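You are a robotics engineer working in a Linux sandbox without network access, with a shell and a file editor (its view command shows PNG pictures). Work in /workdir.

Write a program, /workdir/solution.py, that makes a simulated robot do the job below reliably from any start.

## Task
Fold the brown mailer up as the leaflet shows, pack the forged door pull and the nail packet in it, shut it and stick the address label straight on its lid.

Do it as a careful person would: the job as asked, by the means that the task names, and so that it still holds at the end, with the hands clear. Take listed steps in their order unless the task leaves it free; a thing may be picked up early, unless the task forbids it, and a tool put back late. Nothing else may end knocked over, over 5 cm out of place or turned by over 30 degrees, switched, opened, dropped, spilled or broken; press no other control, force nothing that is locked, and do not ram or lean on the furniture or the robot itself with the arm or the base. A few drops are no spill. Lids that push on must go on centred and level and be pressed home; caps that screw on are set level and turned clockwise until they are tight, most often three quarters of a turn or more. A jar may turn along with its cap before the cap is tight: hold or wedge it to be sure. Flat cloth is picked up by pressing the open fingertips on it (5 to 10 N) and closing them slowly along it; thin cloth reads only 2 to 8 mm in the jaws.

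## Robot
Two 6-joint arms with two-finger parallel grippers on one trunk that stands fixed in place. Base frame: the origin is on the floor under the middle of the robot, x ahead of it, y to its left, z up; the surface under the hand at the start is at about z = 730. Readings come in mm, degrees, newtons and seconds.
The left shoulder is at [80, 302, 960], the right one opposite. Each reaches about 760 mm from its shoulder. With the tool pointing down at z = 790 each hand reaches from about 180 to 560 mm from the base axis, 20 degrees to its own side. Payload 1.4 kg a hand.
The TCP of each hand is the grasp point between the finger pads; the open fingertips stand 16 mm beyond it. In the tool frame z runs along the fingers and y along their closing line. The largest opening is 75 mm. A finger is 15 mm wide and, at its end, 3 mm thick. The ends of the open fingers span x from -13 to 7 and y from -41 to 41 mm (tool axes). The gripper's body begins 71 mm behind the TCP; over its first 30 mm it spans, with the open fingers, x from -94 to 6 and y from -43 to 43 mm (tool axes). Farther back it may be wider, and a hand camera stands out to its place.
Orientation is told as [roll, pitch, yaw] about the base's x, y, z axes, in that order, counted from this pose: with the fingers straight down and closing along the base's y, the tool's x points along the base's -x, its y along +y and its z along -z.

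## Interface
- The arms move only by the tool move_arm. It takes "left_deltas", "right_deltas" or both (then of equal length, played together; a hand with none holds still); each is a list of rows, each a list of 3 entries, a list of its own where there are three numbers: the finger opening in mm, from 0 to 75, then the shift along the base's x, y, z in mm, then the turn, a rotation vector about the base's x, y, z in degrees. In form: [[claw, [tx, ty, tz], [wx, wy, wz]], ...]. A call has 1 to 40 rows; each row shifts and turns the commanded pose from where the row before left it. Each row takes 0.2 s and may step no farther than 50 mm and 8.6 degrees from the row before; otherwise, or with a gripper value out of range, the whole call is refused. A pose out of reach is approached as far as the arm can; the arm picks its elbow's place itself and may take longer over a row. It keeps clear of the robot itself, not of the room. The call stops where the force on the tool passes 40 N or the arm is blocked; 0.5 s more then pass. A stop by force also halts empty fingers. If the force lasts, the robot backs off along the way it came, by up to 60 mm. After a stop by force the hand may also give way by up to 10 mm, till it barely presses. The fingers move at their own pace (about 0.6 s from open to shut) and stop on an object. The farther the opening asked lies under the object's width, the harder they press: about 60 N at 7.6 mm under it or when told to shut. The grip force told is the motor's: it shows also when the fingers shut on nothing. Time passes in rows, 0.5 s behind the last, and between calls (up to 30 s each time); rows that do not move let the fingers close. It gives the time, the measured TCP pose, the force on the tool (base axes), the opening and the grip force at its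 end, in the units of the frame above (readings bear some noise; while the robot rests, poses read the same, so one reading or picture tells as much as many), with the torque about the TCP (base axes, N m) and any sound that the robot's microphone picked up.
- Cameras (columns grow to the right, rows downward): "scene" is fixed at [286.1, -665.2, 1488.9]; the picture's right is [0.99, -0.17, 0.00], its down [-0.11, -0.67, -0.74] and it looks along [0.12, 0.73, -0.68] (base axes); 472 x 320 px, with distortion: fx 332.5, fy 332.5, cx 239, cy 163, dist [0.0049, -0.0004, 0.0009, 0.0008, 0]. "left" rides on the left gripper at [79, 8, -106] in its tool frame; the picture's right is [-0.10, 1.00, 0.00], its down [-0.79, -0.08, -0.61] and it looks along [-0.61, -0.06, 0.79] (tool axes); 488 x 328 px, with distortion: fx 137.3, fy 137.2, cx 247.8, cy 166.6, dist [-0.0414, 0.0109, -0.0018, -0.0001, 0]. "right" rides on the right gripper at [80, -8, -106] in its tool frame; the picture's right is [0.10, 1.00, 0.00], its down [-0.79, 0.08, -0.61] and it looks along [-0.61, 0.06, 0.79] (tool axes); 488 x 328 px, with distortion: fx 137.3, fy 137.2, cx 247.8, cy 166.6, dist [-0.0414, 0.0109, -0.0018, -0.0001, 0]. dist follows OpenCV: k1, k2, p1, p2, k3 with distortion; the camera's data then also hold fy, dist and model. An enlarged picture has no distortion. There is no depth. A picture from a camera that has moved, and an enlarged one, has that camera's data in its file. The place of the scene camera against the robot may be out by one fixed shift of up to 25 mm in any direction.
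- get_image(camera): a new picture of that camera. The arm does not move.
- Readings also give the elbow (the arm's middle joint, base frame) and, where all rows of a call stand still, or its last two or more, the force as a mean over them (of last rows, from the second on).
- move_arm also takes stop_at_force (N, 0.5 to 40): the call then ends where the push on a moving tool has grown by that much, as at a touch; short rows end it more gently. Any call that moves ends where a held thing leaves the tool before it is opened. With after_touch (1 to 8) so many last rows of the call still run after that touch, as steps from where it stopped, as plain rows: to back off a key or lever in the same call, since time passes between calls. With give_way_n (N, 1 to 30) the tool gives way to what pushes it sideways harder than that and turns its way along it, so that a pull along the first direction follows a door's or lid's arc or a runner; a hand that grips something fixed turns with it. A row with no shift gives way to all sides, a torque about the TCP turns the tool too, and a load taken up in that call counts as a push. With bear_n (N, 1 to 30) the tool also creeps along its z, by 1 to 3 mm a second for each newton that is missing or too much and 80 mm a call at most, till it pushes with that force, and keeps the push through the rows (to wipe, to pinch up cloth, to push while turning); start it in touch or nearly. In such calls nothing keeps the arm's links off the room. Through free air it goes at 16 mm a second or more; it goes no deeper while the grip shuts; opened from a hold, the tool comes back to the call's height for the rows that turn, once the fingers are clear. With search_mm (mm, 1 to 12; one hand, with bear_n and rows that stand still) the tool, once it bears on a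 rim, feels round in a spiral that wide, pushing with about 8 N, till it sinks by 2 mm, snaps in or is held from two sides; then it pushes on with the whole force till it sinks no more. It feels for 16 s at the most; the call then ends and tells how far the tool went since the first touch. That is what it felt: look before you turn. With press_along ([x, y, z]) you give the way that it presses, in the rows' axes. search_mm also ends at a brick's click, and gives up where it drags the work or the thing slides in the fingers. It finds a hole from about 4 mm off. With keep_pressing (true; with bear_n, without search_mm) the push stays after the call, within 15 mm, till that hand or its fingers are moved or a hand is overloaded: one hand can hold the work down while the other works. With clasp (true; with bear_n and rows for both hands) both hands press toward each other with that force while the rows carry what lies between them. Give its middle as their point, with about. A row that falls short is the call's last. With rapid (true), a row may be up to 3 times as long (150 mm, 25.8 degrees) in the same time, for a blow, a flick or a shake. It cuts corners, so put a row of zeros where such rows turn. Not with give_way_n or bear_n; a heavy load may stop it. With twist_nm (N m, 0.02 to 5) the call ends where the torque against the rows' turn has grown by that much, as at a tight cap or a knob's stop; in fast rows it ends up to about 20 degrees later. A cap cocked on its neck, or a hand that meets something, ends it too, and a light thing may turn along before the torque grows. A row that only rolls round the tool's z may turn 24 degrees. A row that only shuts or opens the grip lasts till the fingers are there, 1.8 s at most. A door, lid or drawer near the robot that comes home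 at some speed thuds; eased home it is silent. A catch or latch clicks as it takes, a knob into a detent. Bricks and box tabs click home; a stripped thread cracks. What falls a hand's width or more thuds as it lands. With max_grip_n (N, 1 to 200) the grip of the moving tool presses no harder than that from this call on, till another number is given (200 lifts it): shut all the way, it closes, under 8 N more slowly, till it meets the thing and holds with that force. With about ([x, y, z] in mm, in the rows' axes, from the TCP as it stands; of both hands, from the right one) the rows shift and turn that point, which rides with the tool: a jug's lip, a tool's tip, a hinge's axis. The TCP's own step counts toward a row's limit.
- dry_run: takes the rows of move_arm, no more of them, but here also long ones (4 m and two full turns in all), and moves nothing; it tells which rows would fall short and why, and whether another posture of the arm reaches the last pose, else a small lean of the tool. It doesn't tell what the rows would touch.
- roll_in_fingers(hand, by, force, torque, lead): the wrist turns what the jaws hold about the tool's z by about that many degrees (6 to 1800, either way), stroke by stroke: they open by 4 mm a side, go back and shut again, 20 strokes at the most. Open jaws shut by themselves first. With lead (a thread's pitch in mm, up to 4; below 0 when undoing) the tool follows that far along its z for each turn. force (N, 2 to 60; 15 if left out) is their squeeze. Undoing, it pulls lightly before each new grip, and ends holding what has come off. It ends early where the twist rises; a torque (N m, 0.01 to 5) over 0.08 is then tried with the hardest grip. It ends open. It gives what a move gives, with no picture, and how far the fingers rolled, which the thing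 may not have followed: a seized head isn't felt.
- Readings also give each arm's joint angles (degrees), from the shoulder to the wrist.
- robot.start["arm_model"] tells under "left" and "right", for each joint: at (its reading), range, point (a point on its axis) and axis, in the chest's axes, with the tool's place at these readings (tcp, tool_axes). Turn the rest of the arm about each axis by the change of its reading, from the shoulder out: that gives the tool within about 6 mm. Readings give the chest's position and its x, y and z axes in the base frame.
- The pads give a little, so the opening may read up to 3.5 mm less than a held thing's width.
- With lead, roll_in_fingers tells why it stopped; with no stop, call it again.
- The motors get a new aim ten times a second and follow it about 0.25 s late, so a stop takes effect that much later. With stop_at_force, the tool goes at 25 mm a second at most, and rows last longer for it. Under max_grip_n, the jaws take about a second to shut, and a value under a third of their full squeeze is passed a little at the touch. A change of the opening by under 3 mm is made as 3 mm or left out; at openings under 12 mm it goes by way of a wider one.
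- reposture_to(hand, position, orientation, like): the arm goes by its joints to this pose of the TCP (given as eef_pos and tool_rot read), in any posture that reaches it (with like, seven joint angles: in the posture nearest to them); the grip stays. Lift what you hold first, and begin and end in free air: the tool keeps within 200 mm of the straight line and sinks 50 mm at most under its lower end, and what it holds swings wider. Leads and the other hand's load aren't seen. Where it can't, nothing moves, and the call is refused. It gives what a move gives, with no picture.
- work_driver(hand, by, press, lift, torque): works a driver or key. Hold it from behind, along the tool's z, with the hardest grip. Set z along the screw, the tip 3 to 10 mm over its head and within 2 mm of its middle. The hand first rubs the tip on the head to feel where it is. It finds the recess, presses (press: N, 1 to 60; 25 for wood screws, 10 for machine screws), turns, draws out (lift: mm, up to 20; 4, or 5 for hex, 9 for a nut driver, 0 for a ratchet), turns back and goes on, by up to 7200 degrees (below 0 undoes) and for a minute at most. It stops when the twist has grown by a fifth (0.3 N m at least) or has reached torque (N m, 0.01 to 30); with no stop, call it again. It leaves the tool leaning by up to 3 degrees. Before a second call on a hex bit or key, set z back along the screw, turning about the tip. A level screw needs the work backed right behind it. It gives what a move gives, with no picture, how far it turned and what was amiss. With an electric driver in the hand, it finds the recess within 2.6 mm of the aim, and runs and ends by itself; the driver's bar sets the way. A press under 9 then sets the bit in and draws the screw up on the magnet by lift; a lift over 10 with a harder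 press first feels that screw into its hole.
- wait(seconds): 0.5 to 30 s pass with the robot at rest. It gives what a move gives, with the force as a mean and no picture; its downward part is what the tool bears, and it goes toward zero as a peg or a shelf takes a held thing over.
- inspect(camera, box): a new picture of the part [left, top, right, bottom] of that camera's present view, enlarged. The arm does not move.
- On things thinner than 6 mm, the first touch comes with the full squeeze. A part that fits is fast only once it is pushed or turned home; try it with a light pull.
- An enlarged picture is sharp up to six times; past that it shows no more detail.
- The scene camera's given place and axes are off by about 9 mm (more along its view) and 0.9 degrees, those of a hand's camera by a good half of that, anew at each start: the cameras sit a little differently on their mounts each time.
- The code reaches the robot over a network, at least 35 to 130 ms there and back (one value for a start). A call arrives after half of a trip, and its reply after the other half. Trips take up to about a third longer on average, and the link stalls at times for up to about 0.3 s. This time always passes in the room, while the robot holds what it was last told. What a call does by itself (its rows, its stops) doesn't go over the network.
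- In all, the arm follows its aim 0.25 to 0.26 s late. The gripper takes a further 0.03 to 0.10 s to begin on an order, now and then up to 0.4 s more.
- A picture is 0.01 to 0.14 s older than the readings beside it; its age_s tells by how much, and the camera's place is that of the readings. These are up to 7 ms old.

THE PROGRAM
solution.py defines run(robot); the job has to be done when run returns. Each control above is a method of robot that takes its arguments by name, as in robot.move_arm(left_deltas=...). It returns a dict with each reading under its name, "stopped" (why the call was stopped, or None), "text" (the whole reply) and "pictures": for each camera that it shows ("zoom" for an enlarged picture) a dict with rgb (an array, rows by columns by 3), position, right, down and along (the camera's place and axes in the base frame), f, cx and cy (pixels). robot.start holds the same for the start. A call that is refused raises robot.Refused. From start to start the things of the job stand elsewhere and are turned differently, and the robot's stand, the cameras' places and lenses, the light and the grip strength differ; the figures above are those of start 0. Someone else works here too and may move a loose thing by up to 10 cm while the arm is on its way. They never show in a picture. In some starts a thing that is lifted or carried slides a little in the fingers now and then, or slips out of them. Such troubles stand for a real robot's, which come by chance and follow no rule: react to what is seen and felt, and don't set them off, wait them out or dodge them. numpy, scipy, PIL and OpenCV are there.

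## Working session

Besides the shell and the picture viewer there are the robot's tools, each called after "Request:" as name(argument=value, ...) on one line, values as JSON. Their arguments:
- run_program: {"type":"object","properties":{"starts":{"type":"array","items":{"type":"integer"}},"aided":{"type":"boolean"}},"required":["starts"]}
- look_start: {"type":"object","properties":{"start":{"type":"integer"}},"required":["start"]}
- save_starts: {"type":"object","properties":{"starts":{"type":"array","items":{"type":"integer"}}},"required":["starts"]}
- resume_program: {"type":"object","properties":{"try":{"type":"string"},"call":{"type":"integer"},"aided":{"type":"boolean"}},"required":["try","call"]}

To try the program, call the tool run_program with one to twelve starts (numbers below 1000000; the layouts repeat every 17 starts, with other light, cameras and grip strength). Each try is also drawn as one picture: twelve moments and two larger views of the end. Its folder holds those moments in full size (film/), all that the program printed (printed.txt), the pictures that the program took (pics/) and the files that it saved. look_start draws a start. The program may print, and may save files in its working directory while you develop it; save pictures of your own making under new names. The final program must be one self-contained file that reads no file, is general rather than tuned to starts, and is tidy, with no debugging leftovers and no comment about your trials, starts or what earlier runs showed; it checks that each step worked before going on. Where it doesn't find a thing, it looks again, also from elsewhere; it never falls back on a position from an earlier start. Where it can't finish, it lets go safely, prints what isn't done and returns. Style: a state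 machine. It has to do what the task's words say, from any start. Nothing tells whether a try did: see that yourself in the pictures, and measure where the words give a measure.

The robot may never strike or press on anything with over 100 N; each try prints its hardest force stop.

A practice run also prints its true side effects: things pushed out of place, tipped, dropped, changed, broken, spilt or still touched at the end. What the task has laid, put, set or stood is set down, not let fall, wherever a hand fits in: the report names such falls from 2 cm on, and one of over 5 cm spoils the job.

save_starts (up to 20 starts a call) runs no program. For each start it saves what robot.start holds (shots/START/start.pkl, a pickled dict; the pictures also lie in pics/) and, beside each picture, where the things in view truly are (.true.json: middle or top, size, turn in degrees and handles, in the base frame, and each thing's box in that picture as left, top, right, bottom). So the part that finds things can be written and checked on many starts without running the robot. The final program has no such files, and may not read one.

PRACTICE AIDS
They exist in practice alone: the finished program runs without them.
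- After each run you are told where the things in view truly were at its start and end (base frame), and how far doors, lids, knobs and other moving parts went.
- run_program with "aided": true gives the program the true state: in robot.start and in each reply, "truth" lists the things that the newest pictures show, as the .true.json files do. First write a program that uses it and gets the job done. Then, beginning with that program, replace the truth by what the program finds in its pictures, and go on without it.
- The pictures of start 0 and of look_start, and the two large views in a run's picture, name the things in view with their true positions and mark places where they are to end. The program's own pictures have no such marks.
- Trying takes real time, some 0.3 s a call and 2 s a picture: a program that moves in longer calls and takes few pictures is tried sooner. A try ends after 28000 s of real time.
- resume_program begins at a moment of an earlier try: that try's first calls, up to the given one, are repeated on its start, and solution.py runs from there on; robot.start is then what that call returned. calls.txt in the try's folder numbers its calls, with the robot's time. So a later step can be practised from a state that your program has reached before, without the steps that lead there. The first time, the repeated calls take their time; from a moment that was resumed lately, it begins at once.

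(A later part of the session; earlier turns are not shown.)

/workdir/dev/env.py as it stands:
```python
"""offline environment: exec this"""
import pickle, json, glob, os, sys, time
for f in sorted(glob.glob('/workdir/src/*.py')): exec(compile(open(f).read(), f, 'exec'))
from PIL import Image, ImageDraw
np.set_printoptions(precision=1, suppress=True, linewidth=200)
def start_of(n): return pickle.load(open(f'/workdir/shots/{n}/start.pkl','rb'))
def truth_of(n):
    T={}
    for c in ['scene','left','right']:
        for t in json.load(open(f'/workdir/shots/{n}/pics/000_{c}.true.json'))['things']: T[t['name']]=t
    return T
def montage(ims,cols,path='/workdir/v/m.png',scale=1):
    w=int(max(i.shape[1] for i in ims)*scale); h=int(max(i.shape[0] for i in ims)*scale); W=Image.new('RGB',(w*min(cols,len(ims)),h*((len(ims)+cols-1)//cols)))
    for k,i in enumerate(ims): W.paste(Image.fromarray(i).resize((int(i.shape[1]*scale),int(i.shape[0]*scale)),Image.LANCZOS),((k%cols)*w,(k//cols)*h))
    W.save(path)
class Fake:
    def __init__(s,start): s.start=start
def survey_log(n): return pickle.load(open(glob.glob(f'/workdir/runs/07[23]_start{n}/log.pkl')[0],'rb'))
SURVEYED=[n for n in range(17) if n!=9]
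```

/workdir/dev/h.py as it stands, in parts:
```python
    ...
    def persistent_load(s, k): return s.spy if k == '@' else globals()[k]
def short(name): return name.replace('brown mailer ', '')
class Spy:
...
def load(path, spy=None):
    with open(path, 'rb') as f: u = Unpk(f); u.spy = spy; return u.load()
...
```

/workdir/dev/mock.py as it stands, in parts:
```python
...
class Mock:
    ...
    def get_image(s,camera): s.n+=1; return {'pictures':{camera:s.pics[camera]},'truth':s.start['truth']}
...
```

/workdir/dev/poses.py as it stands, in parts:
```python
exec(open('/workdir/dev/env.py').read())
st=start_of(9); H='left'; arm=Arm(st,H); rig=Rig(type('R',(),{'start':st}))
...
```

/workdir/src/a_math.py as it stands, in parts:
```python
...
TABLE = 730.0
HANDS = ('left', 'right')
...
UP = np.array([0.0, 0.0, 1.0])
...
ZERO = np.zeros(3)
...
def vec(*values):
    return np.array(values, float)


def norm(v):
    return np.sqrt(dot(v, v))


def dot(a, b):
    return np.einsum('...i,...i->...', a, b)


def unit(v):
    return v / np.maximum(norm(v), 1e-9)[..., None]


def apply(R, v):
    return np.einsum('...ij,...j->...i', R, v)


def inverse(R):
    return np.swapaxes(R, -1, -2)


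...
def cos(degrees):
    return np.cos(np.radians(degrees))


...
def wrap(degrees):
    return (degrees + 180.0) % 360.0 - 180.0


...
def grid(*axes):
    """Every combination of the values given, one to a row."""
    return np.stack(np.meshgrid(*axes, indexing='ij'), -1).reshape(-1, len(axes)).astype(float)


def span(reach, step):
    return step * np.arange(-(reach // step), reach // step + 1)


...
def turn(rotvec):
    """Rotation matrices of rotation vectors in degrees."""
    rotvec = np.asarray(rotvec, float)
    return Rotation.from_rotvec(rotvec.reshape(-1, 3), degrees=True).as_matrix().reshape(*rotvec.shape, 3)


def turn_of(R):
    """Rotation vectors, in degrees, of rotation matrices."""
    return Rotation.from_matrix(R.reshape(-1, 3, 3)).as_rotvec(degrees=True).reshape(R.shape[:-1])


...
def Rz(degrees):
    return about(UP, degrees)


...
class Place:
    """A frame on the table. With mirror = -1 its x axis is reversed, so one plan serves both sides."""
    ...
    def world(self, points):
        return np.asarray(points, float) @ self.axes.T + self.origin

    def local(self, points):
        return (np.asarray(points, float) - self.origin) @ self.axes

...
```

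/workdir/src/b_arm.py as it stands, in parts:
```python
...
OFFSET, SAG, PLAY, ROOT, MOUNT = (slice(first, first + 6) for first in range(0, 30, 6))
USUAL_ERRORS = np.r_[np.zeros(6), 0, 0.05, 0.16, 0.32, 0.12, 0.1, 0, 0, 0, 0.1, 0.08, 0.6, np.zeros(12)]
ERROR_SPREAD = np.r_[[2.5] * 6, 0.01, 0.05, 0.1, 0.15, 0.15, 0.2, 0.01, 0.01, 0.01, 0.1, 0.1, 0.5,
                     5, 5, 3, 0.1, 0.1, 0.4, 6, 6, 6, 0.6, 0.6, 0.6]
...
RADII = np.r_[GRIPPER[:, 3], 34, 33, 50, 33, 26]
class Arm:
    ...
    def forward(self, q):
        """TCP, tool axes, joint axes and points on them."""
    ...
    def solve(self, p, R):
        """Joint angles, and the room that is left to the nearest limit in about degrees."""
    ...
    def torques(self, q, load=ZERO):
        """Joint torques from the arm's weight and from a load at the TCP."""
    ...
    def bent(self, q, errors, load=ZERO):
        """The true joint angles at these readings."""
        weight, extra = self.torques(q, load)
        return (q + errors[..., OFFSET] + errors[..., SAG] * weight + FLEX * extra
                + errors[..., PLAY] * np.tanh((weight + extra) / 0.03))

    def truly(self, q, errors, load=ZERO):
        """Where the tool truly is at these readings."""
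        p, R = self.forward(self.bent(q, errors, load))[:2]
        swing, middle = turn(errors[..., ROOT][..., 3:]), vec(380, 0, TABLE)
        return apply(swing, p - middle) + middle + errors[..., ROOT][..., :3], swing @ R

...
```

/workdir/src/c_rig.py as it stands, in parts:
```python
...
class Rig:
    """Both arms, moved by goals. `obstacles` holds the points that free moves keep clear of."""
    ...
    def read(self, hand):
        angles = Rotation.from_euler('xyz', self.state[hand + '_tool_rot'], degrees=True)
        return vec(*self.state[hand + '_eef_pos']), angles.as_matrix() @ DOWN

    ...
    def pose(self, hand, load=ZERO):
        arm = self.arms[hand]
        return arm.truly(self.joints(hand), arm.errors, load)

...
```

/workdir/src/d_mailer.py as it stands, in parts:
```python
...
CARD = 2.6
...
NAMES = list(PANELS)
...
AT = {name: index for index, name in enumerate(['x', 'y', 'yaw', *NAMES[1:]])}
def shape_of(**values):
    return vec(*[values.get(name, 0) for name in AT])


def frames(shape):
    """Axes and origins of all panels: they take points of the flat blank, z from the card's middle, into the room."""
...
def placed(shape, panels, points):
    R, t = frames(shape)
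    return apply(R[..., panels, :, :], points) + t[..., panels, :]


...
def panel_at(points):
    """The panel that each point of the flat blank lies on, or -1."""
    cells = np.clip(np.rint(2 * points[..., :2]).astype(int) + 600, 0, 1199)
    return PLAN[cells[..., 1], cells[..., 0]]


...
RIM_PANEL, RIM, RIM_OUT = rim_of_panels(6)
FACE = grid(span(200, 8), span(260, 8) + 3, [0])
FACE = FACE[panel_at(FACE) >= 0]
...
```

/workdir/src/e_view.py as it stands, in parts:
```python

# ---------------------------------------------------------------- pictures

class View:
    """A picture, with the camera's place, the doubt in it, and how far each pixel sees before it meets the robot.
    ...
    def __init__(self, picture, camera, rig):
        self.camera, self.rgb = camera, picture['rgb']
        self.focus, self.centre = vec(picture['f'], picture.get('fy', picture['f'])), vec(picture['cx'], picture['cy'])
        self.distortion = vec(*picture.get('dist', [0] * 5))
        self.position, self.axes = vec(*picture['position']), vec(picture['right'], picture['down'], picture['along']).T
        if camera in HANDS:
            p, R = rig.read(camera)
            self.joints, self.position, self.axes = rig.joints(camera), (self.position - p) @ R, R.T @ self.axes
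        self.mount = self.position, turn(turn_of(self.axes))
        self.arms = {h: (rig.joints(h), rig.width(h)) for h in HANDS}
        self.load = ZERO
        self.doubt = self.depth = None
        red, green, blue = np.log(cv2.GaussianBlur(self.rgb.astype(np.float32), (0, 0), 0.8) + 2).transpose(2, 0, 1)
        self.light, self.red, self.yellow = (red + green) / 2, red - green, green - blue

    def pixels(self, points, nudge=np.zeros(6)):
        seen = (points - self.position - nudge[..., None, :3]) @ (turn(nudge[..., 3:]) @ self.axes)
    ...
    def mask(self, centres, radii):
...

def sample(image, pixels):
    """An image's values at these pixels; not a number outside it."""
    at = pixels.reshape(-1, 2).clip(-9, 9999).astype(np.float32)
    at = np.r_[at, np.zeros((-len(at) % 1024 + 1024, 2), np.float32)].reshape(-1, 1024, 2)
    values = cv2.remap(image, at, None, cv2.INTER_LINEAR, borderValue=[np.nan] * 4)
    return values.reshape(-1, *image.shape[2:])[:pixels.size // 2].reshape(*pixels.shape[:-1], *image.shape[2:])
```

View /workdir/v/m.png

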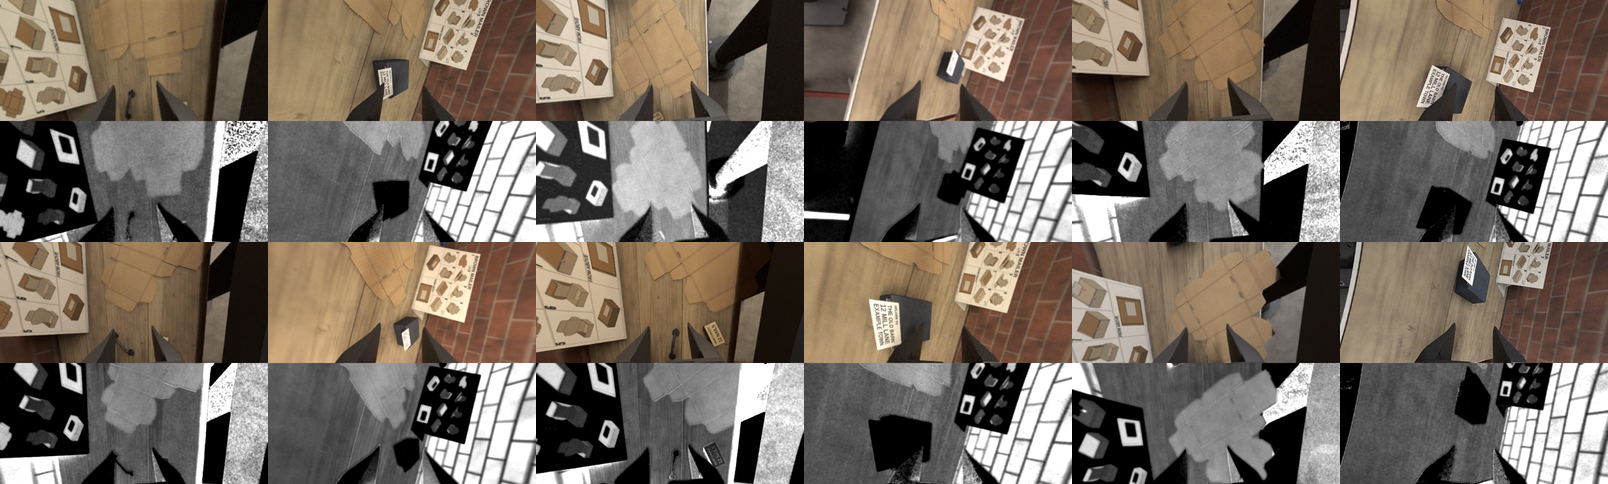

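```bash
cd /workdir; cat > src/f_fit.py <<'E'


# ---------------------------------------------------------------- finding the mailer in pictures

# Points on the mailer's edges that one view shows: which of RIM they are, their place on the flat blank, the way
# out across the edge as the view sees it, and whether more card lies behind them.
Edges = namedtuple('Edges', 'index flat across backed')


def first_panel(origin, targets, R, t, skip):
    """The nearest panel, but for `skip`, on the ray through each target, and how far behind the target it lies."""
    start, way = apply(inverse(R), origin - t), np.einsum('pji,nj->npi', R, unit(targets - origin))
    far = -start[:, 2] / np.where(abs(way[..., 2]) < 1e-6, 1e-6, way[..., 2])
    panels = np.arange(len(R))
    meets = (panel_at((start + far[..., None] * way).clip(-999, 999)) == panels) & (far > 0) & (panels != skip[:, None])
    far = np.where(meets, far, np.inf)
    return far.argmin(1), far.min(1) - norm(targets - origin)


def edges_of(view, shape):
    R, t = frames(shape)
    own = R[RIM_PANEL]
    points, out, normal = apply(own, RIM) + t[RIM_PANEL], apply(own, RIM_OUT), own[..., 2]
    sight, far = unit(points - view.position), norm(points - view.position)
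    across = unit(np.cross(np.cross(normal, out), sight))
    across *= np.where(dot(across, out) < 0, -1, 1)[:, None]
    face = CARD / 2 * np.clip(8 * dot(across, normal), -1, 1)[:, None]
    gap = np.maximum(2.5, 2 * far / view.focus[0])[:, None]
    _, cover = first_panel(view.position, points - 1.5 * out, R, t, RIM_PANEL)
    behind, depth = first_panel(view.position, points + face * normal + gap * across, R, t, RIM_PANEL)
    backed = np.isfinite(depth)
    flush = abs(dot(normal, R[behind, :, 2])) > cos(25)
    shown = (cover > -1) & (depth > -3 * gap[:, 0]) & ~(backed & flush & (depth * abs(dot(sight, normal)) < 6))
    shown &= sample(view.depth, view.pixels(points)) > far + 15
    shown &= norm(np.cross(np.cross(normal, out), sight)) > 0.25
    return Edges(np.nonzero(shown)[0], (RIM + face * UP)[shown], across[shown], backed[shown])


def edge_strength(view, points, edges, nudge, reach):
    """How much each point's surroundings look like its edge, at offsets across it of up to about `reach` mm."""
    at, far = view.pixels(points, nudge), norm(points - view.position)
    along = unit(view.pixels(points + np.cross(edges.across, unit(points - view.position)), nudge) - at)
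    normal = along[:, ::-1] * [1, -1]
    normal *= np.sign(dot(normal, view.pixels(points + edges.across, nudge) - at))[:, None]
    reach = np.clip(reach * view.focus[0] / np.median(far), 2.5, 40)
    step = max(0.5, reach / 14)
    offsets = span(reach + 8 * step, step)
    line = at[:, None] + offsets[:, None] * normal[:, None]
    card, light = (sum(sample(image, line + k * step * along[:, None]) for k in (-3, 0, 3)) / 3
                   for image in (view.card, view.light))
    card[~(sample(view.depth, line) > far[:, None] - 10)] = np.nan
    fall, shade = (-6.3 * ndimage.gaussian_filter1d(values, 2.5, order=1, truncate=2.4) for values in (card, light))
    on_card = ndimage.minimum_filter1d(np.nan_to_num(card), 7) > 0.35
    strength = np.where(edges.backed[:, None], abs(shade) / 0.16 * on_card, fall)
    strength[np.isnan(fall)] = np.nan
    return at, normal, offsets[6:-6], strength[:, 6:-6]


def match(view, shape, nudge, reach):
    """Pairs the edges that a view should show with those that it does; a miss has no offset."""
    edges = edges_of(view, shape)
    if len(edges.index) < 3:
        return None
    at, normal, offsets, strength = edge_strength(view, placed(shape, RIM_PANEL[edges.index], edges.flat), edges,
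                                                  nudge, reach)
    open_to_view, strength = np.isfinite(strength[:, len(offsets) // 2]), np.nan_to_num(strength)
    before, here, after = strength[:, :-2], strength[:, 1:-1], strength[:, 2:]
    merit = np.where((here >= before) & (here > after) & (before > 0) & (after > 0) & (here > 0.35),
                     np.minimum(here, 1) * (1 - 0.6 * (offsets[1:-1] / offsets[-1]) ** 2), 0)
    best = np.arange(len(at)), merit.argmax(1)
    vertex = (before - after)[best] / np.minimum(2 * (before - 2 * here + after)[best], -1e-6)
    offset = np.where(merit[best] > 0, offsets[1:-1][best[1]] + vertex * (offsets[1] - offsets[0]), np.nan)
    keep = open_to_view | np.isfinite(offset)
    return Edges(*[column[keep] for column in edges]), (at + offset[:, None] * normal)[keep], normal[keep]


class Fit:
    """The mailer's shape, and a nudge for each view, that lay its edges on those in the pictures.
    `spread` tells how far each entry of the shape may be from the guess."""

    def __init__(self, views, guess, spread, reach):
        self.views, self.guess, self.free = views, guess, np.nonzero(spread)[0]
        count = len(self.free)
        self.prior = np.diag(np.r_[spread[self.free] ** -2.0, np.zeros(6 * len(views))])
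        self.slots = [np.arange(6) + count + 6 * k for k in range(len(views))]
        for view, slot in zip(views, self.slots):
            self.prior[np.ix_(slot, slot)] = np.linalg.inv(view.doubt)
        self.change, self.shape, self.nudges = np.zeros(len(self.prior)), guess.copy(), np.zeros((len(views), 6))
        while True:
            self.matches = [match(view, self.shape, nudge, reach) for view, nudge in zip(views, self.nudges)]
            for _ in range(3):
                self.improve(reach)
            if reach < 3:
                break
            reach *= 0.75
        self.doubt = np.zeros(len(guess))
        self.doubt[self.free] = np.sqrt(np.diag(np.linalg.inv(self.evidence + self.prior)))[:count]

    def improve(self, reach):
        count = len(self.free)
        self.evidence, pull = np.zeros_like(self.prior), self.prior @ self.change
        self.expected, self.found = np.zeros((2, len(self.views), len(NAMES)))
        shapes = self.shape + 0.05 * np.r_[np.zeros((1, len(self.shape))), np.eye(len(self.shape))[self.free]]
        for k, (view, nudge, pairs) in enumerate(zip(self.views, self.nudges, self.matches)):
            if pairs is None:
                continue
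            edges, targets, normal = pairs
            points = placed(shapes, RIM_PANEL[edges.index], edges.flat)
            miss = dot(np.r_[view.pixels(points, nudge), view.pixels(points[0], nudge + 0.05 * np.eye(6))] - targets,
                       normal)
            slope, miss = np.nan_to_num(miss[1:] - miss[0]).T / 0.05, np.nan_to_num(miss[0], nan=999)
            scale = view.focus[0] / norm(points[0] - view.position)
            noise = np.hypot(0.7, 0.6 * scale) * np.where(edges.backed, 1.5, 1)
            trust = 1 / (1 + (miss / np.maximum(noise, reach * scale / 5)) ** 2) ** 1.5
            weight = trust / (2 * noise) ** 2 / max(1, reach / 4)
            slot = np.r_[np.arange(count), self.slots[k]]
            self.evidence[np.ix_(slot, slot)] += slope.T @ (slope * weight[:, None])
            pull[slot] += slope.T @ (weight * miss)
            self.expected[k], self.found[k] = (np.bincount(RIM_PANEL[edges.index], values, len(NAMES))
                                               for values in (None, abs(miss) < 1.5 * noise))
        self.change -= np.linalg.solve(self.evidence + self.prior, pull)
        self.shape[self.free] = self.guess[self.free] + self.change[:count]
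        self.nudges = self.change[count:].reshape(-1, 6)

    def share(self):
        """The part of the expected edges that was found."""
        return self.found.sum() / max(self.expected.sum(), 1)


def search(views, shape, moves, width):
    """Scores shifts and turns of the whole mailer by how far card lies inside its outline and none outside."""
    score, yaws = np.zeros(len(moves)), np.unique(moves[:, 2])
    for view in views:
        edges = edges_of(view._replace_depth(), shape)
        pick = np.nonzero(~edges.backed)[0]
        pick = pick[::len(pick) // 90 + 1]
        points = placed(shape, RIM_PANEL[edges.index[pick]], edges.flat[pick]) - shape[:3] * [1, 1, 0]
        blur = cv2.GaussianBlur(view.card, (0, 0), 0.4 * width * view.focus[0] / norm(
            view.position - vec(*shape[:2], TABLE)))
        blur[view.depth < 1e4] = np.nan
        for yaw in yaws:
            rows = moves[:, 2] == yaw
            origins = (shape[:3] + moves[rows])[:, None] * [1, 1, 0]
            inside, outside = (sample(blur, view.pixels(origins + (points + k * edges.across[pick]) @ Rz(yaw).T))
                               for k in (-width, width))
            score[rows] += np.nan_to_num(np.minimum(inside, 1 - outside) - 0.25).sum(1)
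    return score
E
python3 - <<'E'
import re
s=open('/workdir/src/f_fit.py').read()
s=s.replace("def edges_of(view, shape):","def edges_of(view, shape, anywhere=False):").replace("    shown &= sample(view.depth, view.pixels(points)) > far + 15\n","    shown &= anywhere | (sample(view.depth, view.pixels(points)) > far + 15)\n").replace("edges_of(view._replace_depth(), shape)","edges_of(view, shape, anywhere=True)")
open('/workdir/src/f_fit.py','w').write(s)
s=open('/workdir/src/e_view.py').read()
s=s.replace("self.doubt = self.depth = None","self.doubt = self.depth = self.card = None")
s=s.replace('''

def sample(''','''
    def tint(self, wood):
        """Tells card from wood by colour: about 1 on card, and 0 or less on wood and all else."""
        red, yellow = self.red - wood[0], self.yellow - wood[1]
        brown = np.clip((0.6 * red + 0.5 * yellow) / 0.068, -0.1, 1.25)
        self.card = (brown * np.clip((0.13 - abs(0.83 * red - 0.55 * yellow)) / 0.06, 0, 1)).astype(np.float32)


def sample(''')
open('/workdir/src/e_view.py','w').write(s)
E
cat > src/g_eyes.py <<'E'


# ---------------------------------------------------------------- the cameras, and what is wrong with the arms

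# The unknowns of the calibration: both arms' errors, the scene camera's nudge, and the flat blank's pose.
PART = {'left': slice(0, 30), 'right': slice(30, 60), 'scene': slice(60, 66), 'blank': slice(66, 69)}
USUAL = np.r_[USUAL_ERRORS, USUAL_ERRORS, np.zeros(9)]
SPREAD = np.r_[ERROR_SPREAD, ERROR_SPREAD, [18] * 3, [1] * 3, 25, 25, 5]
BENCH = grid(np.arange(280, 580, 12), np.arange(-400, 450, 12), [TABLE])


class Eyes:
    """Takes pictures and knows from where. The flat blank is the pattern on which arms and cameras are measured."""

    def __init__(self, rig):
        self.rig, self.unknowns, self.wood = rig, USUAL.copy(), {}

    def camera_pose(self, view, unknowns):
        errors, (position, axes) = unknowns[..., PART[view.camera]], view.mount
        if view.camera == 'scene':
            return position + errors[..., :3], turn(errors[..., 3:]) @ axes
        p, R = self.rig.arms[view.camera].truly(view.joints, errors, view.load)
        return p + apply(R, position + errors[..., MOUNT][..., :3]), R @ turn(errors[..., MOUNT][..., 3:]) @ axes

    def looseness(self, view):
        """The doubt that stays in a camera's place: the play in its arm's joints, and their give under a load."""
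        doubt = np.diag([0.35] * 3 + [0.04] * 3) ** 2
        if view.camera == 'scene':
            return doubt
        arm = self.rig.arms[view.camera]
        _, _, A, P = arm.forward(view.joints)
        slack = abs(arm.errors[PLAY]) * (abs(arm.torques(view.joints)[0]) < 0.08)
        joints = vec(0.05, 0.06, 0.06, 0.12, 0.12, 0.25) * (3 if view.load.any() else 1) + slack
        moves = np.c_[np.radians(np.cross(A, view.position - P)), A] * joints[:, None]
        return doubt + moves.T @ moves

    def locate(self, view):
        """Gives a view its camera's true place and marks what the robot hides."""
        view.position, view.axes = self.camera_pose(view, self.unknowns)
        view.doubt = self.looseness(view)
        centres, radii = [], []
        for hand, (q, width) in view.arms.items():
            arm = self.rig.arms[hand]
            q = arm.bent(q, arm.errors, view.load if hand == view.camera else ZERO)
            P = arm.forward(q)[3]
            centres += [arm.cover(q, width), np.linspace(P[1], P[2], 7), np.linspace(P[2], P[3], 7)]
            radii += [RADII + (2 if hand == view.camera else 6), np.full(14, 48)]
        centres, radii = np.concatenate(centres), np.concatenate(radii)
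        apart = norm(centres - view.position) > radii + 45
        view.mask(centres[apart], radii[apart])
        if view.camera not in self.wood:
            self.wood[view.camera] = self.wood_colour([view], BENCH)
        view.tint(self.wood[view.camera])
        return view

    @staticmethod
    def wood_colour(views, points):
        colours = np.concatenate([sample(np.dstack([view.red, view.yellow, view.depth]), view.pixels(points))
                                  for view in views])
        colours = colours[(colours[:, 2] > 9000) & (colours[:, 1] > 0.1), :2]
        if len(colours) < 20:
            return vec(0.16, 0.26)
        near = norm(colours[::7, None] - colours) < 0.02
        return colours[near[near.sum(1).argmax()]].mean(0)

    def take(self, camera):
        return self.locate(View(self.rig.robot.get_image(camera=camera)['pictures'][camera], camera, self.rig))

    def on_blank(self, view):
        """A camera's pose in the blank's frame, and its slopes by the unknowns."""
        unknowns = self.unknowns + 0.01 * np.r_[np.zeros((1, len(USUAL))), np.eye(len(USUAL))]
        position, axes = self.camera_pose(view, unknowns)
        blank = unknowns[:, PART['blank']]
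        back = Rz(-blank[:, 2])
        position, axes = apply(back, position - blank * [1, 1, 0]), back @ axes
        return position[0], axes[0], np.c_[position[1:] - position[0], turn_of(axes[1:] @ axes[0].T)].T / 0.01

    def flat(self):
        return np.r_[self.unknowns[PART['blank']], np.zeros(len(AT) - 3)]

    def find_blank(self, views):
        guess = shape_of(x=380, y=40)
        moves = grid(span(210, 14), span(240, 14), np.arange(-180, 180, 6))
        scores = [search([view], guess, moves, 14) for view in views]
        best = np.argmax([score.max() for score in scores])
        self.unknowns[PART['blank']] = guess[:3] + moves[scores[best].argmax()]
        return views[best]

    def calibrate(self, views):
        """Measures each view on the blank in turn, and then all once more. Gives the part of them that agree."""
        first = self.find_blank([view for view in views if view.position[2] > TABLE + 330])
        usual = np.r_[USUAL[:-3], self.unknowns[-3:]]
        covariance, sightings, agree = np.diag(SPREAD ** 2), {}, {}
        order = sorted(views, key=lambda view: (view is not first, view.camera == 'scene', -view.position[2]))
        for number, view in enumerate(order + order):
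            self.locate(view)
            to_blank = np.kron(np.eye(2), Rz(-self.flat()[2]))
            slopes = to_blank.T @ self.on_blank(view)[2]
            loose, view.doubt = view.doubt, 4 * view.doubt + slopes @ covariance @ slopes.T
            sweep = np.c_[np.eye(3), np.radians(np.cross(UP * (TABLE - view.position[2]), np.eye(3)))]
            reach = np.clip(6 + 1.6 * np.sqrt(np.trace(sweep @ view.doubt @ sweep.T)), 8, 45)
            fit = Fit([view], self.flat(), np.zeros(len(AT)), reach)
            sightings.pop(view, None)
            if fit.found.sum() >= 30 and fit.share() > 0.55:
                nudge, evidence = fit.nudges[0], fit.evidence + np.diag([1e-4] * 3 + [1e-3] * 3)
                sightings[view] = (to_blank[:3, :3] @ (view.position + nudge[:3] - self.flat()[:3] * [1, 1, 0]),
                                   to_blank[:3, :3] @ turn(nudge[3:]) @ view.axes,
                                   to_blank @ (np.linalg.inv(evidence) + loose) @ to_blank.T)
            for _ in range(2 * (number < len(order)) + 4 * (number == 2 * len(order) - 1)):
                information = np.diag(SPREAD ** -2.0)
                pull = information @ (self.unknowns - usual)
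                for seen, (position, axes, doubt) in sightings.items():
                    at, turned, slopes = self.on_blank(seen)
                    miss, weight = np.r_[at - position, turn_of(turned @ axes.T)], np.linalg.inv(doubt)
                    agree[seen] = miss @ weight @ miss
                    weight /= 1 if seen is view and _ == 0 else np.sqrt(1 + agree[seen] / 15)
                    information, pull = information + slopes.T @ weight @ slopes, pull + slopes.T @ weight @ miss
                covariance = np.linalg.inv(information)
                self.unknowns = self.unknowns - covariance @ pull
                for hand in HANDS:
                    self.rig.arms[hand].errors = self.unknowns[PART[hand]]
        return {view: agree[view] for view in sightings}
E
cat >> dev/env.py <<'E'
def views_of(L,rig,eyes):
    V=[]
    for l in L: rig.state=l['state']; V.append(eyes.locate(View(l['pic'],l['cam'],rig)))
    return V
def draw(view,shape,nudge=np.zeros(6),pairs=None,text='',up=1,img=None):
    im=cv2.resize(view.rgb if img is None else img,None,fx=up,fy=up,interpolation=cv2.INTER_CUBIC); e=edges_of(view,shape); uv=view.pixels(placed(shape,RIM_PANEL[e.index],e.flat),nudge)
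    for p,b in zip(uv,e.backed): cv2.circle(im,tuple(np.rint((p+.5)*up-.5).astype(int)),int(up>1),(0,255,255) if b else (0,255,0),-1)
    if pairs is not None:
        for p in pairs[1]:
            if np.isfinite(p).all(): cv2.circle(im,tuple(np.rint((p+.5)*up-.5).astype(int)),0,(255,0,0),-1)
    cv2.putText(im,text,(3,14),0,.5,(255,255,0),1); return im
E
cat > dev/cal.py <<'E'
exec(open('/workdir/dev/env.py').read())
from multiprocessing import Pool
def one(n):
    L=survey_log(n); rig=Rig(Fake(start_of(n))); eyes=Eyes(rig); t=L[-1]['all']['brown mailer']; t0=time.time()
    order=[0,21]+[k for k in range(24) if k not in(0,21)]; V=views_of([L[k] for k in order],rig,eyes); V=[V[order.index(k)] for k in range(24)]
    A=eyes.calibrate(V); b=eyes.flat()[:3]
    pickle.dump((eyes.unknowns,eyes.wood),open(f'/workdir/v/cal{n}.pkl','wb'))
    if len(sys.argv)==2: montage([draw(eyes.locate(v),eyes.flat(),text=f'{A.get(v,-1):.0f}') for v in V],6,scale=.6)
    return f"{n:2d} {time.time()-t0:.0f}s err {np.r_[b[:2]-t['centre'][:2],wrap(b[2]-t['yaw'])]} "+' '.join(f'{A[v]:2.0f}' if v in A else ' -' for v in V)
for r in Pool(2).map(one,[int(a) for a in sys.argv[1:]] or SURVEYED): print(r)
E
export OMP_NUM_THREADS=1; python3 dev/cal.py 2>&1 | tail -20
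```

```text
 0 10s err [-15.7  -1.9  -0.6]  2  6  3  1  - 10  1  4  4  1  -  0  -  -  -  1  0  -  1  -  -  1  -  0
 1 11s err [ 5.2 -1.1 -0.4]  0  0  1  1  2  1  1  2  0  0  -  -  -  1  0  1  1  0  1  2  0  1  -  -
 2 10s err [-11.6   1.4  -0.6]  0  -  0  1  1  0  0  -  0  -  -  0  -  -  -  0  1  1  1  1  -  0  -  0
 3 10s err [-10.3  -0.9  -0.9]  2  7  1  1  -  2  0  -  -  2  -  0  -  1  -  2  2  -  6  2  -  2  -  0
 4 10s err [ 0.6 -2.3 -0.1]  1  2  1  1  2  1  4  1  0  0  -  0  -  1  1  1  1  1  5  4  -  1  -  0
 5 10s err [-13.3   3.9   0.2]  2  1  0  1  2  1  1  2  0  0  -  -  -  1  -  1  1  2  1  1  -  -  -  -
 6 10s err [-1.6  5.1  1. ]  0  -  1  1  2  5  2  1  1  -  -  0  1  1  0  -  -  2  1  -  -  1  -  0
 7 10s err [-12.7  -2.4  -0.3]  1  2  1  2  2  1  1  1  0  1  -  0  3  2  0  1  1  3  2  2  2  1  -  0
 8 11s err [-12.4  -3.4  -0.3]  3  2  1  1  1  4  0  1  1  1  1  -  -  1  -  1  1  1  2  2  -  -  -  -
10 10s err [-11.1  -7.8  -0.5]  1  2  3  4  5 16  1  3  2  -  -  -  -  -  8  3  5  1 16  2  -  3  -  -
11 11s err [-4.5 -2.8  0.1]  2  1  1  2  5  3  1  2  0  1  -  0  -  1  1  2  1  1  3  3  1  1  -  0
12 10s err [-8.7 -3.8 -1.1]  0  -  0  0  1  0  0  -  0  0  -  -  1  1  2  3  3  2  1  1  -  1  -  -
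13 11s err [-13.2 -10.1  -1.2]  1  0  0  1  -  1  0  1  1  -  1  0  -  -  -  0  1  0  1  0  -  1  -  -
14 11s err [-12.8   0.5   0.2]  1  1  0  0  1  2  1  2  1  2  2  -  -  -  -  0  0  0  -  -  -  0  -  -
15 10s err [-4.4 -2.3  0.1]  0  1  0  1  2  1  0  2  0  1  -  0  -  0  1  0  1  1  0  2  -  0  -  0
16 10s err [-2.8  1.7 -0.6]  1  -  0  -  -  0  0  -  0  -  -  0  -  -  -  1  1  -  1  -  -  -  -  0
```

```bash
cd /workdir; export OMP_NUM_THREADS=1; python3 dev/cal.py 16
```

```text
16 12s err [-2.8  1.7 -0.6]  1  -  0  -  -  0  0  -  0  -  -  0  -  -  -  1  1  -  1  -  -  -  -  0
```

View /workdir/v/m.png

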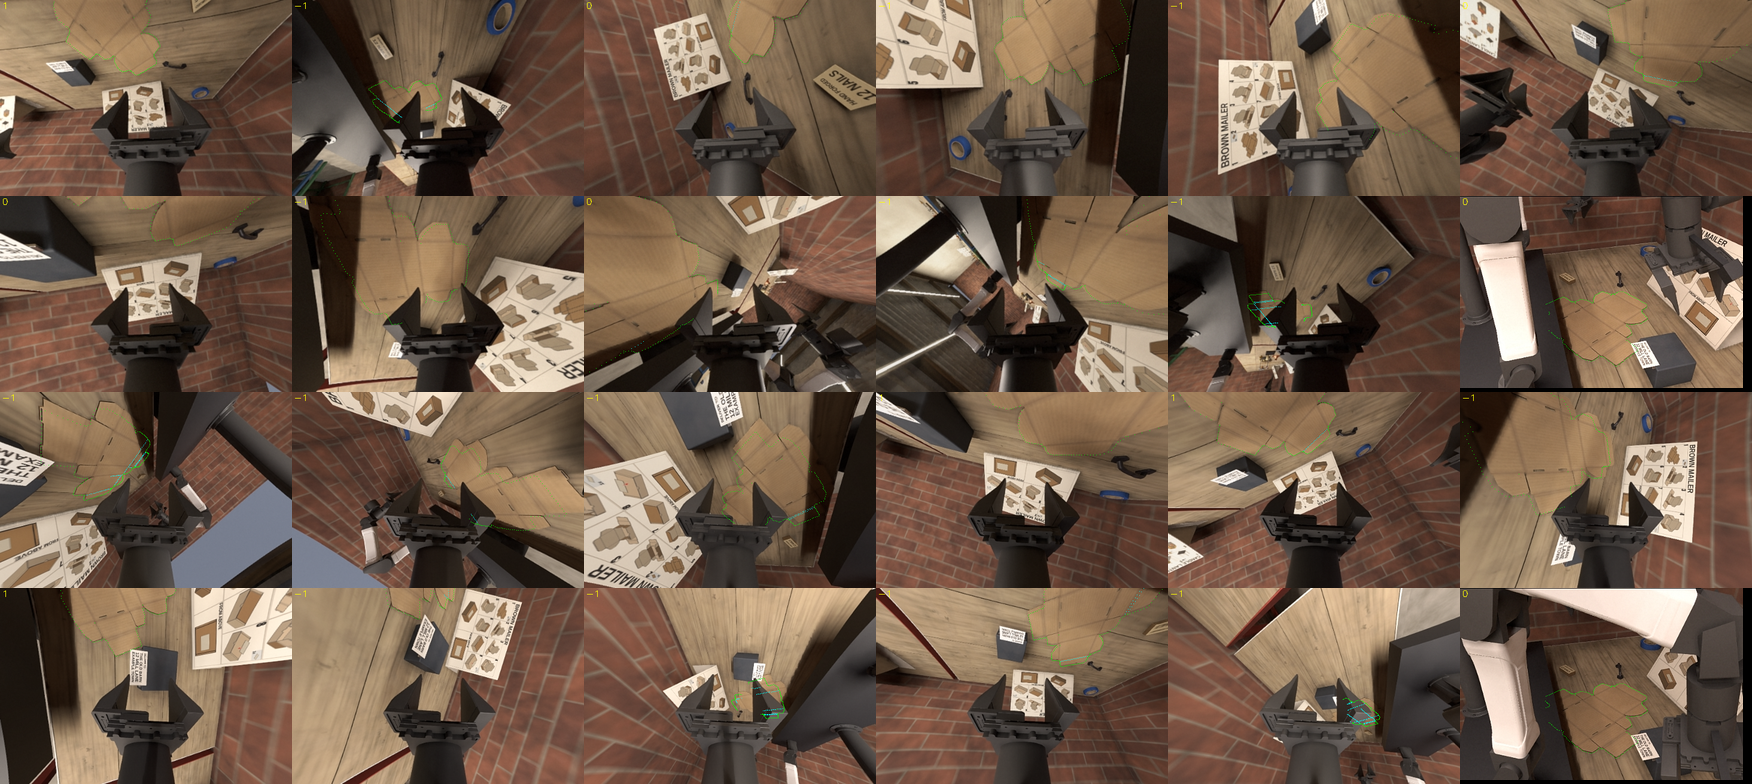

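```bash
cd /workdir; python3 - <<'E'
s=open('src/d_mailer.py').read()
s=s.replace("FACE = grid(","RIM_NEXT = panel_at(RIM + 3 * RIM_OUT)\nFACE = grid(")
open('src/d_mailer.py','w').write(s)
s=open('src/f_fit.py').read()
s=s.replace("""    flush = abs(dot(normal, R[behind, :, 2])) > cos(25)
    shown = (cover > -1) & (depth > -3 * gap[:, 0]) & ~(backed & flush & (depth * abs(dot(sight, normal)) < 6))
""","""    flush = backed & (abs(dot(normal, R[behind, :, 2])) > cos(25)) & (depth * abs(dot(sight, normal)) < 6)
    flush |= (RIM_NEXT >= 0) & (norm(apply(R[RIM_NEXT], RIM + 8 * RIM_OUT) + t[RIM_NEXT] - points - 8 * out) < 3.5)
    shown = (cover > -1) & (depth > -3 * gap[:, 0]) & ~flush
""")
s=s.replace("""    open_to_view, strength = np.isfinite(strength[:, len(offsets) // 2]), np.nan_to_num(strength)
""","""    open_to_view = np.isfinite(strength[:, len(offsets) // 2]) & (sample(view.light, at - 2 * normal) > view.gloom)
    strength = np.nan_to_num(strength)
""")
open('src/f_fit.py','w').write(s)
s=open('src/e_view.py').read()
s=s.replace("green - blue\n","green - blue\n        self.gloom = np.percentile(self.light, 90) - 1.5\n")
open('src/e_view.py','w').write(s)
s=open('src/g_eyes.py').read()
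i=s.index("    def find_blank")
s=s[:i]+'''    def find_blank(self, views):
        """Searches the whole bench for the flat blank; gives the view that shows it best."""
        guess = shape_of(x=380, y=40)
        moves = grid(span(210, 14), span(240, 14), np.arange(-180, 180, 6))
        scores = [search([view], guess, moves, 14) for view in views]
        best = np.argmax([score.max() for score in scores])
        self.unknowns[PART['blank']] = guess[:3] + moves[scores[best].argmax()]
        return views[best]

    def sight(self, view, covariance):
        """Measures a camera's pose on the blank; gives it with its doubt, or None."""
        to_blank = np.kron(np.eye(2), Rz(-self.flat()[2]))
        slopes = to_blank.T @ self.on_blank(view)[2]
        loose = self.locate(view).doubt
        view.doubt = 4 * loose + slopes @ covariance @ slopes.T
        sweep = np.c_[np.eye(3), np.radians(np.cross(UP * (TABLE - view.position[2]), np.eye(3)))]
        reach = np.clip(6 + 1.6 * np.sqrt(np.trace(sweep @ view.doubt @ sweep.T)), 8, 45)
        fit = Fit([view], self.flat(), np.zeros(len(AT)), reach)
        if fit.found.sum() < 25 or fit.share() < 0.5:
            return None
        nudge, evidence = fit.nudges[0], fit.evidence + np.diag([1e-4] * 3 + [1e-3] * 3)
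        return (to_blank[:3, :3] @ (view.position + nudge[:3] - self.flat()[:3] * [1, 1, 0]),
                to_blank[:3, :3] @ turn(nudge[3:]) @ view.axes, to_blank @ (np.linalg.inv(evidence) + loose) @ to_blank.T)

    def adjust(self, sightings, mean, prior, rounds):
        """Sets the unknowns by the sightings and by what was known before; gives their covariance."""
        for step in range(rounds):
            information, pull = prior, prior @ (self.unknowns - mean)
            for view, (position, axes, doubt) in sightings.items():
                at, turned, slopes = self.on_blank(view)
                miss, weight = np.r_[at - position, turn_of(turned @ axes.T)], np.linalg.inv(doubt)
                self.discord[view] = miss @ weight @ miss
                weight /= np.sqrt(1 + self.discord[view] / 10) if step else 1
                information, pull = information + slopes.T @ weight @ slopes, pull + slopes.T @ weight @ miss
            self.unknowns = self.unknowns - np.linalg.solve(information, pull)
        self.adopt(self.unknowns)
        return np.linalg.inv(information)

    def adopt(self, unknowns):
        self.unknowns = unknowns
        for hand in HANDS:
            self.rig.arms[hand].errors = unknowns[PART[hand]]

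    def calibrate(self, views, least):
        """Measures each view on the blank in turn, and then all once more. What it finds is kept only if
        at least so many views of each hand agree."""
        first = self.find_blank([view for view in views if view.position[2] > TABLE + 330])
        mean, covariance = self.unknowns.copy(), self.covariance.copy()
        covariance[-3:], covariance[:, -3:] = 0, 0
        covariance[-3:, -3:] = np.diag(SPREAD[-3:] ** 2)
        prior, sightings, self.discord = np.linalg.inv(covariance), {}, {}
        order = sorted(views, key=lambda view: (view is not first, view.camera == 'scene', -view.position[2]))
        for view in order:
            sighting = self.sight(view, covariance)
            if sighting:
                sightings[view] = sighting
                covariance = self.adjust(sightings, mean, prior, 2)
        sightings = {view: self.sight(view, covariance) for view in order}
        sightings = {view: sighting for view, sighting in sightings.items() if sighting}
        covariance = self.adjust(sightings, mean, prior, 4)
        if all(sum(view.camera == hand and self.discord[view] < 20 for view in sightings) >= least for hand in HANDS):
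            self.covariance, self.sightings = covariance, sightings
            return True
        self.adopt(mean)
        return False
'''
s=s.replace("self.rig, self.unknowns, self.wood = rig, USUAL.copy(), {}","self.rig, self.wood, self.discord = rig, {}, {}\n        self.unknowns, self.covariance = USUAL.copy(), np.diag(SPREAD ** 2)")
open('src/g_eyes.py','w').write(s)
E
cat > dev/cal.py <<'E'
exec(open('/workdir/dev/env.py').read())
from multiprocessing import Pool
def one(n):
    L=survey_log(n); rig=Rig(Fake(start_of(n))); eyes=Eyes(rig); t=L[-1]['all']['brown mailer']; t0=time.time()
    order=[0,21]+[k for k in range(24) if k not in(0,21)]; V=views_of([L[k] for k in order],rig,eyes); V=[V[order.index(k)] for k in range(24)]
    ok=eyes.calibrate(V,3); b=eyes.flat()[:3]; A={v:eyes.discord[v] for v in eyes.sightings}
    pickle.dump((eyes.unknowns,eyes.wood),open(f'/workdir/v/cal{n}.pkl','wb'))
    if len(sys.argv)==2: montage([draw(eyes.locate(v),eyes.flat(),text=f'{A.get(v,-1):.0f}') for v in V],6,scale=.6)
    o=f"{n:2d} {time.time()-t0:.0f}s err {np.r_[b[:2]-t['centre'][:2],wrap(b[2]-t['yaw'])]} "+' '.join(f'{A[v]:2.0f}' if v in A else ' -' for v in V)
    sp=np.r_[SPREAD[:-3]*1.5,.3,.3,.3]; C=eyes.adjust(eyes.sightings,np.r_[USUAL[:-3],t['centre'][:2],b[2]+wrap(t['yaw']-b[2])],np.diag(sp**-2.),5)
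    return o,eyes.unknowns,np.sqrt(np.diag(C))
R=Pool(2).map(one,[int(a) for a in sys.argv[1:]] or SURVEYED)
for r in R: print(r[0])
np.set_printoptions(precision=2)
U=np.array([r[1] for r in R]); S=np.array([r[2] for r in R])
for nm,sl in dict(OFFSET=OFFSET,SAG=SAG,PLAY=PLAY,ROOT=ROOT,MOUNT=MOUNT).items():
    X=np.r_[U[:,:30][:,sl],U[:,30:60][:,sl]]; print(nm,'mean',X[:16].mean(0),X[16:].mean(0),'sd',X.std(0),'post',S[:,:30][:,sl].mean(0))
print('scene',U[:,60:66].mean(0),U[:,60:66].std(0),S[:,60:66].mean(0))
E
export OMP_NUM_THREADS=1; python3 dev/cal.py 2>&1 | tail -24
```

```text
 0 11s err [-16.3  -1.6  -0.3]  2  1  6  3  - 17  1  4  3  1  6  0  2  3  1  4  3  5 21  5  2  4  3  0
 1 11s err [ 4.6 -0.5 -0.4]  0  0  1  0  2  1  1  2  0  1  1  -  1  1  0  2  1  1  1  1  0  1  -  -
 2 10s err [-12.3   1.2  -0.5]  0  1  0  1  2  1  0  1  0  1  1  0  2  1  1  2  2  1  2  1  1  1  -  0
 3 10s err [-18.6   1.4  -0.5]  1  1  -  -  -  4  1  4  -  5  7  0  3  1  7  4  2  8  9  1  2  5  -  0
 4 11s err [-1.  -1.6 -0.1]  1  1  1  0  1  2  6  1  1  1  3  0  2  1  1  2  1  1  4  3  1  1  -  0
 5 11s err [-14.3   1.6  -0.1]  2  1  0  1  2  1  1  1  0  1  0  -  2  2  -  2  1  1  1  2  1  1  -  -
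 6 10s err [-2.   4.2  1. ]  0  0  0  1  2  5  2  1  1  1  2  0  2  1  2  3  1  1  2  1  1  1  -  0
 7 10s err [-13.2  -2.   -0.2]  1  1  1  2  1  1  1  1  0  1  2  0  3  2  0  1  1  3  2  2  2  1  -  0
 8 11s err [-13.   -3.9  -0.4]  3  1  2  1  1  4  0  1  1  1  2  -  3  1  2  1  1  2  2  4  3  1  -  -
10 10s err [-12.   -6.   -0.5]  1  1  4  2  3 24  2  3  2  1  6  -  4  1 10  5  6  3  -  1  2  6  2  -
11 11s err [-5.4 -1.9  0. ]  2  0  0  2  4  3  1  2  0  2  1  0  4  3  2  3  2  2  3  3  2  1  -  0
12 11s err [-8.3 -2.3 -0.7]  0  3  0  0  1  0  0  4  1  1  -  0  4  1  3  2  2  1  2  2  6  0  -  0
13 10s err [-13.7 -10.3  -1.2]  1  1  0  1  2  1  0  1  1  2  2  0  0  1  -  0  1  1  1  0  1  0  -  -
14 10s err [-15.1  -2.8  -0.6]  1  1  1  0  1  2  1  2  1  2  2  -  1  0  1  0  0  0  -  -  2  2  -  -
15 10s err [-5.4 -1.8  0.1]  0  0  0  1  1  1  0  2  0  1  1  0  3  0  1  1  1  1  1  2  1  1  -  0
16 10s err [-7.9  3.4 -0.8]  7  4  1  5 15  4  0  5  1  2  -  0  -  1  -  -  1  -  0  -  -  2  -  0
OFFSET mean [-0.12 -0.64  0.47 -0.06 -0.69 -0.74] [-0.25 -1.25  0.67  0.69  0.07 -0.04] sd [0.58 0.56 0.52 1.65 1.42 1.94] post [0.57 0.57 0.54 0.38 0.14 0.92]
SAG mean [0.   0.06 0.07 0.35 0.13 0.1 ] [0.   0.1  0.16 0.38 0.09 0.1 ] sd [0.   0.03 0.06 0.07 0.05 0.  ] post [0.02 0.04 0.1  0.17 0.21 0.3 ]
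PLAY mean [ 0.   -0.    0.    0.1   0.05  0.73] [ 0.   -0.    0.    0.06  0.07  0.62] sd [0.   0.   0.   0.05 0.05 0.08] post [0.02 0.01 0.01 0.12 0.09 0.73]
ROOT mean [ 6.95 -2.61 -1.48  0.05 -0.1  -0.14] [10.98  3.57 -0.7  -0.02 -0.12  0.24] sd [6.34 4.44 1.73 0.06 0.06 0.26] post [3.05 3.23 2.23 0.13 0.13 0.51]
MOUNT mean [ 1.39  2.92 -3.19 -0.03 -0.07 -0.03] [-1.13  0.72 -0.66 -0.01 -0.27 -0.01] sd [4.23 3.24 4.11 0.27 0.35 0.15] post [0.89 2.02 1.17 0.12 0.13 0.86]
scene [-0.42  1.07 -4.9   0.01  0.24  0.07] [6.85 7.93 6.75 0.44 0.39 0.45] [15.54 13.82 14.53  0.86  0.85  0.77]
```

```bash
cd /workdir; python3 - <<'E'
s=open('src/b_arm.py').read()
i=s.index("USUAL_ERRORS"); j=s.index("# Balls")
s=s[:i]+'''USUAL_ERRORS = np.r_[0, -1, 0.5, 0.2, -0.3, -0.3, 0, 0.08, 0.12, 0.36, 0.11, 0.1, 0, 0, 0, 0.08, 0.06, 0.7,
                     9, 0, -1, 0, -0.1, 0, np.zeros(6)]
ERROR_SPREAD = np.r_[0.9, 0.9, 0.9, 2.2, 2.2, 2.2, 0.01, 0.05, 0.1, 0.15, 0.15, 0.2, 0.01, 0.01, 0.01, 0.1, 0.1, 0.4,
                     7, 6, 3, 0.15, 0.15, 0.4, 5, 5, 5, 0.5, 0.5, 0.5]
'''+s[j:]
open('src/b_arm.py','w').write(s)
s=open('src/g_eyes.py').read()
s=s.replace("[18] * 3, [1] * 3","[14] * 3, [0.8] * 3")
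open('src/g_eyes.py','w').write(s)
E
cat > /tmp/q.py <<'E'
exec(open('/workdir/dev/env.py').read())
from multiprocessing import Pool
np.set_printoptions(precision=2)
def one(n):
    L=survey_log(n); rig=Rig(Fake(start_of(n))); eyes=Eyes(rig); eyes.unknowns,eyes.wood=pickle.load(open(f'/workdir/v/cal{n}.pkl','rb')); eyes.adopt(eyes.unknowns)
    V=views_of(L,rig,eyes); o=f'{n:2d}'
    for cam in ('left','right','scene'):
        rows=[]
        for v in V:
            if v.camera!=cam: continue
            v.doubt=v.doubt*9; f=Fit([v],eyes.flat(),np.zeros(len(AT)),6)
            if f.found.sum()<60: continue
            e,tg,nm=f.matches[0]; X=placed(f.shape,RIM_PANEL[e.index],e.flat); nd=f.nudges[0]; uv=v.pixels(X,nd); r=dot(tg-uv,nm); ok=abs(r)<2.5
            J=dot(v.pixels(X,nd+.05*np.eye(6))-uv,nm).T/.05; sc=v.focus[0]/norm(X-v.position)
            A=np.c_[np.ones(len(r)),sc,dot(uv-v.centre,nm)/100][ok]; J=J[ok]; Pm=np.eye(ok.sum())-J@np.linalg.pinv(J)
            rows.append((Pm@A,Pm@r[ok]))
        if rows:
            A=np.vstack([a for a,b in rows]); r=np.concatenate([b for a,b in rows]); o+=f' | {cam[0]} rms {r.std():.2f} px {np.linalg.lstsq(A[:,:1],r,rcond=None)[0]} all {np.linalg.lstsq(A,r,rcond=None)[0] if cam!="scene" else ""}'
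    return o
for r in Pool(2).map(one,SURVEYED): print(r)
E
export OMP_NUM_THREADS=1; python3 /tmp/q.py
```

```text
 0 | l rms 0.60 px [0.15] all [-0.13  0.77  0.43] | r rms 0.61 px [0.08] all [ 0.01  0.2  -0.02] | s rms 0.55 px [-0.09] all 
 1 | l rms 0.70 px [0.27] all [-0.42  1.73  0.78] | r rms 0.68 px [-0.01] all [-0.24  0.9  -1.  ]
 2 | l rms 0.61 px [0.16] all [-0.45  1.55 -0.04] | r rms 0.71 px [0.1] all [-0.3   1.16 -1.08] | s rms 0.44 px [-0.37] all 
 3 | l rms 0.65 px [0.14] all [-0.75  2.59  1.04] | r rms 0.70 px [0.23] all [-0.08  0.89 -0.36] | s rms 0.60 px [0.14] all 
 4 | l rms 0.57 px [0.26] all [-0.11  1.01  0.37] | r rms 0.57 px [0.07] all [ 0.64 -1.62  0.18] | s rms 0.63 px [0.2] all 
 5 | l rms 0.63 px [0.07] all [-0.35  1.27  0.13] | r rms 0.59 px [0.1] all [-0.38  1.55 -0.16]
 6 | l rms 0.62 px [0.05] all [-0.13  0.43  0.23] | r rms 0.67 px [0.16] all [ 0.27 -0.5   0.65] | s rms 0.61 px [0.15] all 
 7 | l rms 0.71 px [0.04] all [-0.37  1.24 -0.6 ] | r rms 0.69 px [0.06] all [ 0.33 -0.75 -0.16] | s rms 0.80 px [0.23] all 
 8 | l rms 0.66 px [0.08] all [-0.06  0.21  1.25] | r rms 0.71 px [0.13] all [0.06 0.17 0.3 ]
10 | l rms 0.64 px [0.05] all [-0.16  0.61 -0.17] | r rms 0.71 px [0.19] all [0.05 0.26 0.56]
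11 | l rms 0.64 px [-0.] all [-0.23  0.7  -0.54] | r rms 0.66 px [0.05] all [ 0.15 -0.34  0.25] | s rms 0.71 px [0.06] all 
12 | l rms 0.69 px [-0.04] all [-0.21  0.62 -0.66] | r rms 0.81 px [-0.17] all [-0.09  0.07 -1.11] | s rms 0.73 px [-0.16] all 
13 | l rms 0.79 px [0.16] all [-0.78  2.69 -0.48] | r rms 0.75 px [0.24] all [-0.19  1.24  0.32]
14 | l rms 0.54 px [-0.12] all [-0.47  1.09 -0.79] | r rms 0.64 px [0.16] all [-0.05  0.69 -0.2 ]
15 | l rms 0.70 px [-0.01] all [-1.12  3.31  0.08] | r rms 0.58 px [0.13] all [-0.82  2.43  0.72] | s rms 0.64 px [-0.16] all 
16 | l rms 0.76 px [0.08] all [-0.08  0.45 -0.36] | r rms 0.78 px [0.31] all [-0.96  3.37  0.07] | s rms 0.73 px [-0.12] all 
```

```bash
cd /workdir; cat >> dev/env.py <<'E'
def surveyed(n):
    L=survey_log(n); rig=Rig(Fake(start_of(n))); eyes=Eyes(rig); eyes.unknowns,eyes.wood=pickle.load(open(f'/workdir/v/cal{n}.pkl','rb')); eyes.adopt(eyes.unknowns)
    T=L[-1]['all']; t=T['brown mailer']; A=Place(t['centre'],t['yaw']); B=Place(eyes.flat()[:2],eyes.flat()[2])
    truth={k:Place(B.world(A.local(T[k]['centre']))[:2],T[k]['yaw']+B.yaw-A.yaw) for k in('forged door pull','nail packet','address label')}
    return rig,eyes,views_of(L,rig,eyes),truth
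E
cat > /tmp/q.py <<'E'
exec(open('/workdir/dev/env.py').read())
import warnings; warnings.simplefilter('ignore')
ims=[]
for n in (0,5,12,14):
    rig,eyes,V,T=surveyed(n); xs,ys=np.arange(780,80,-2.5),np.arange(680,-680,-2.5)
    for z in (730,748,805):
        X=grid(xs,ys,[z]); S=[]
        for v in V:
            if v.camera=='scene': continue
            uv=v.pixels(X); c=sample(v.rgb.astype(np.float32),uv); d=X-v.position; c[(sample(v.depth,uv)<9000)|(norm(d)>600)|(-d[:,2]<.35*norm(d))]=np.nan
            S.append(c/np.nanmedian(sample(v.rgb.astype(np.float32),v.pixels(BENCH))[:,1])*110)
        ims.append(np.nan_to_num(np.nanmedian(S,0)).clip(0,255).astype(np.uint8).reshape(len(xs),len(ys),3))
montage(ims,3)
E
python3 /tmp/q.py
```

```text
(no output)
```

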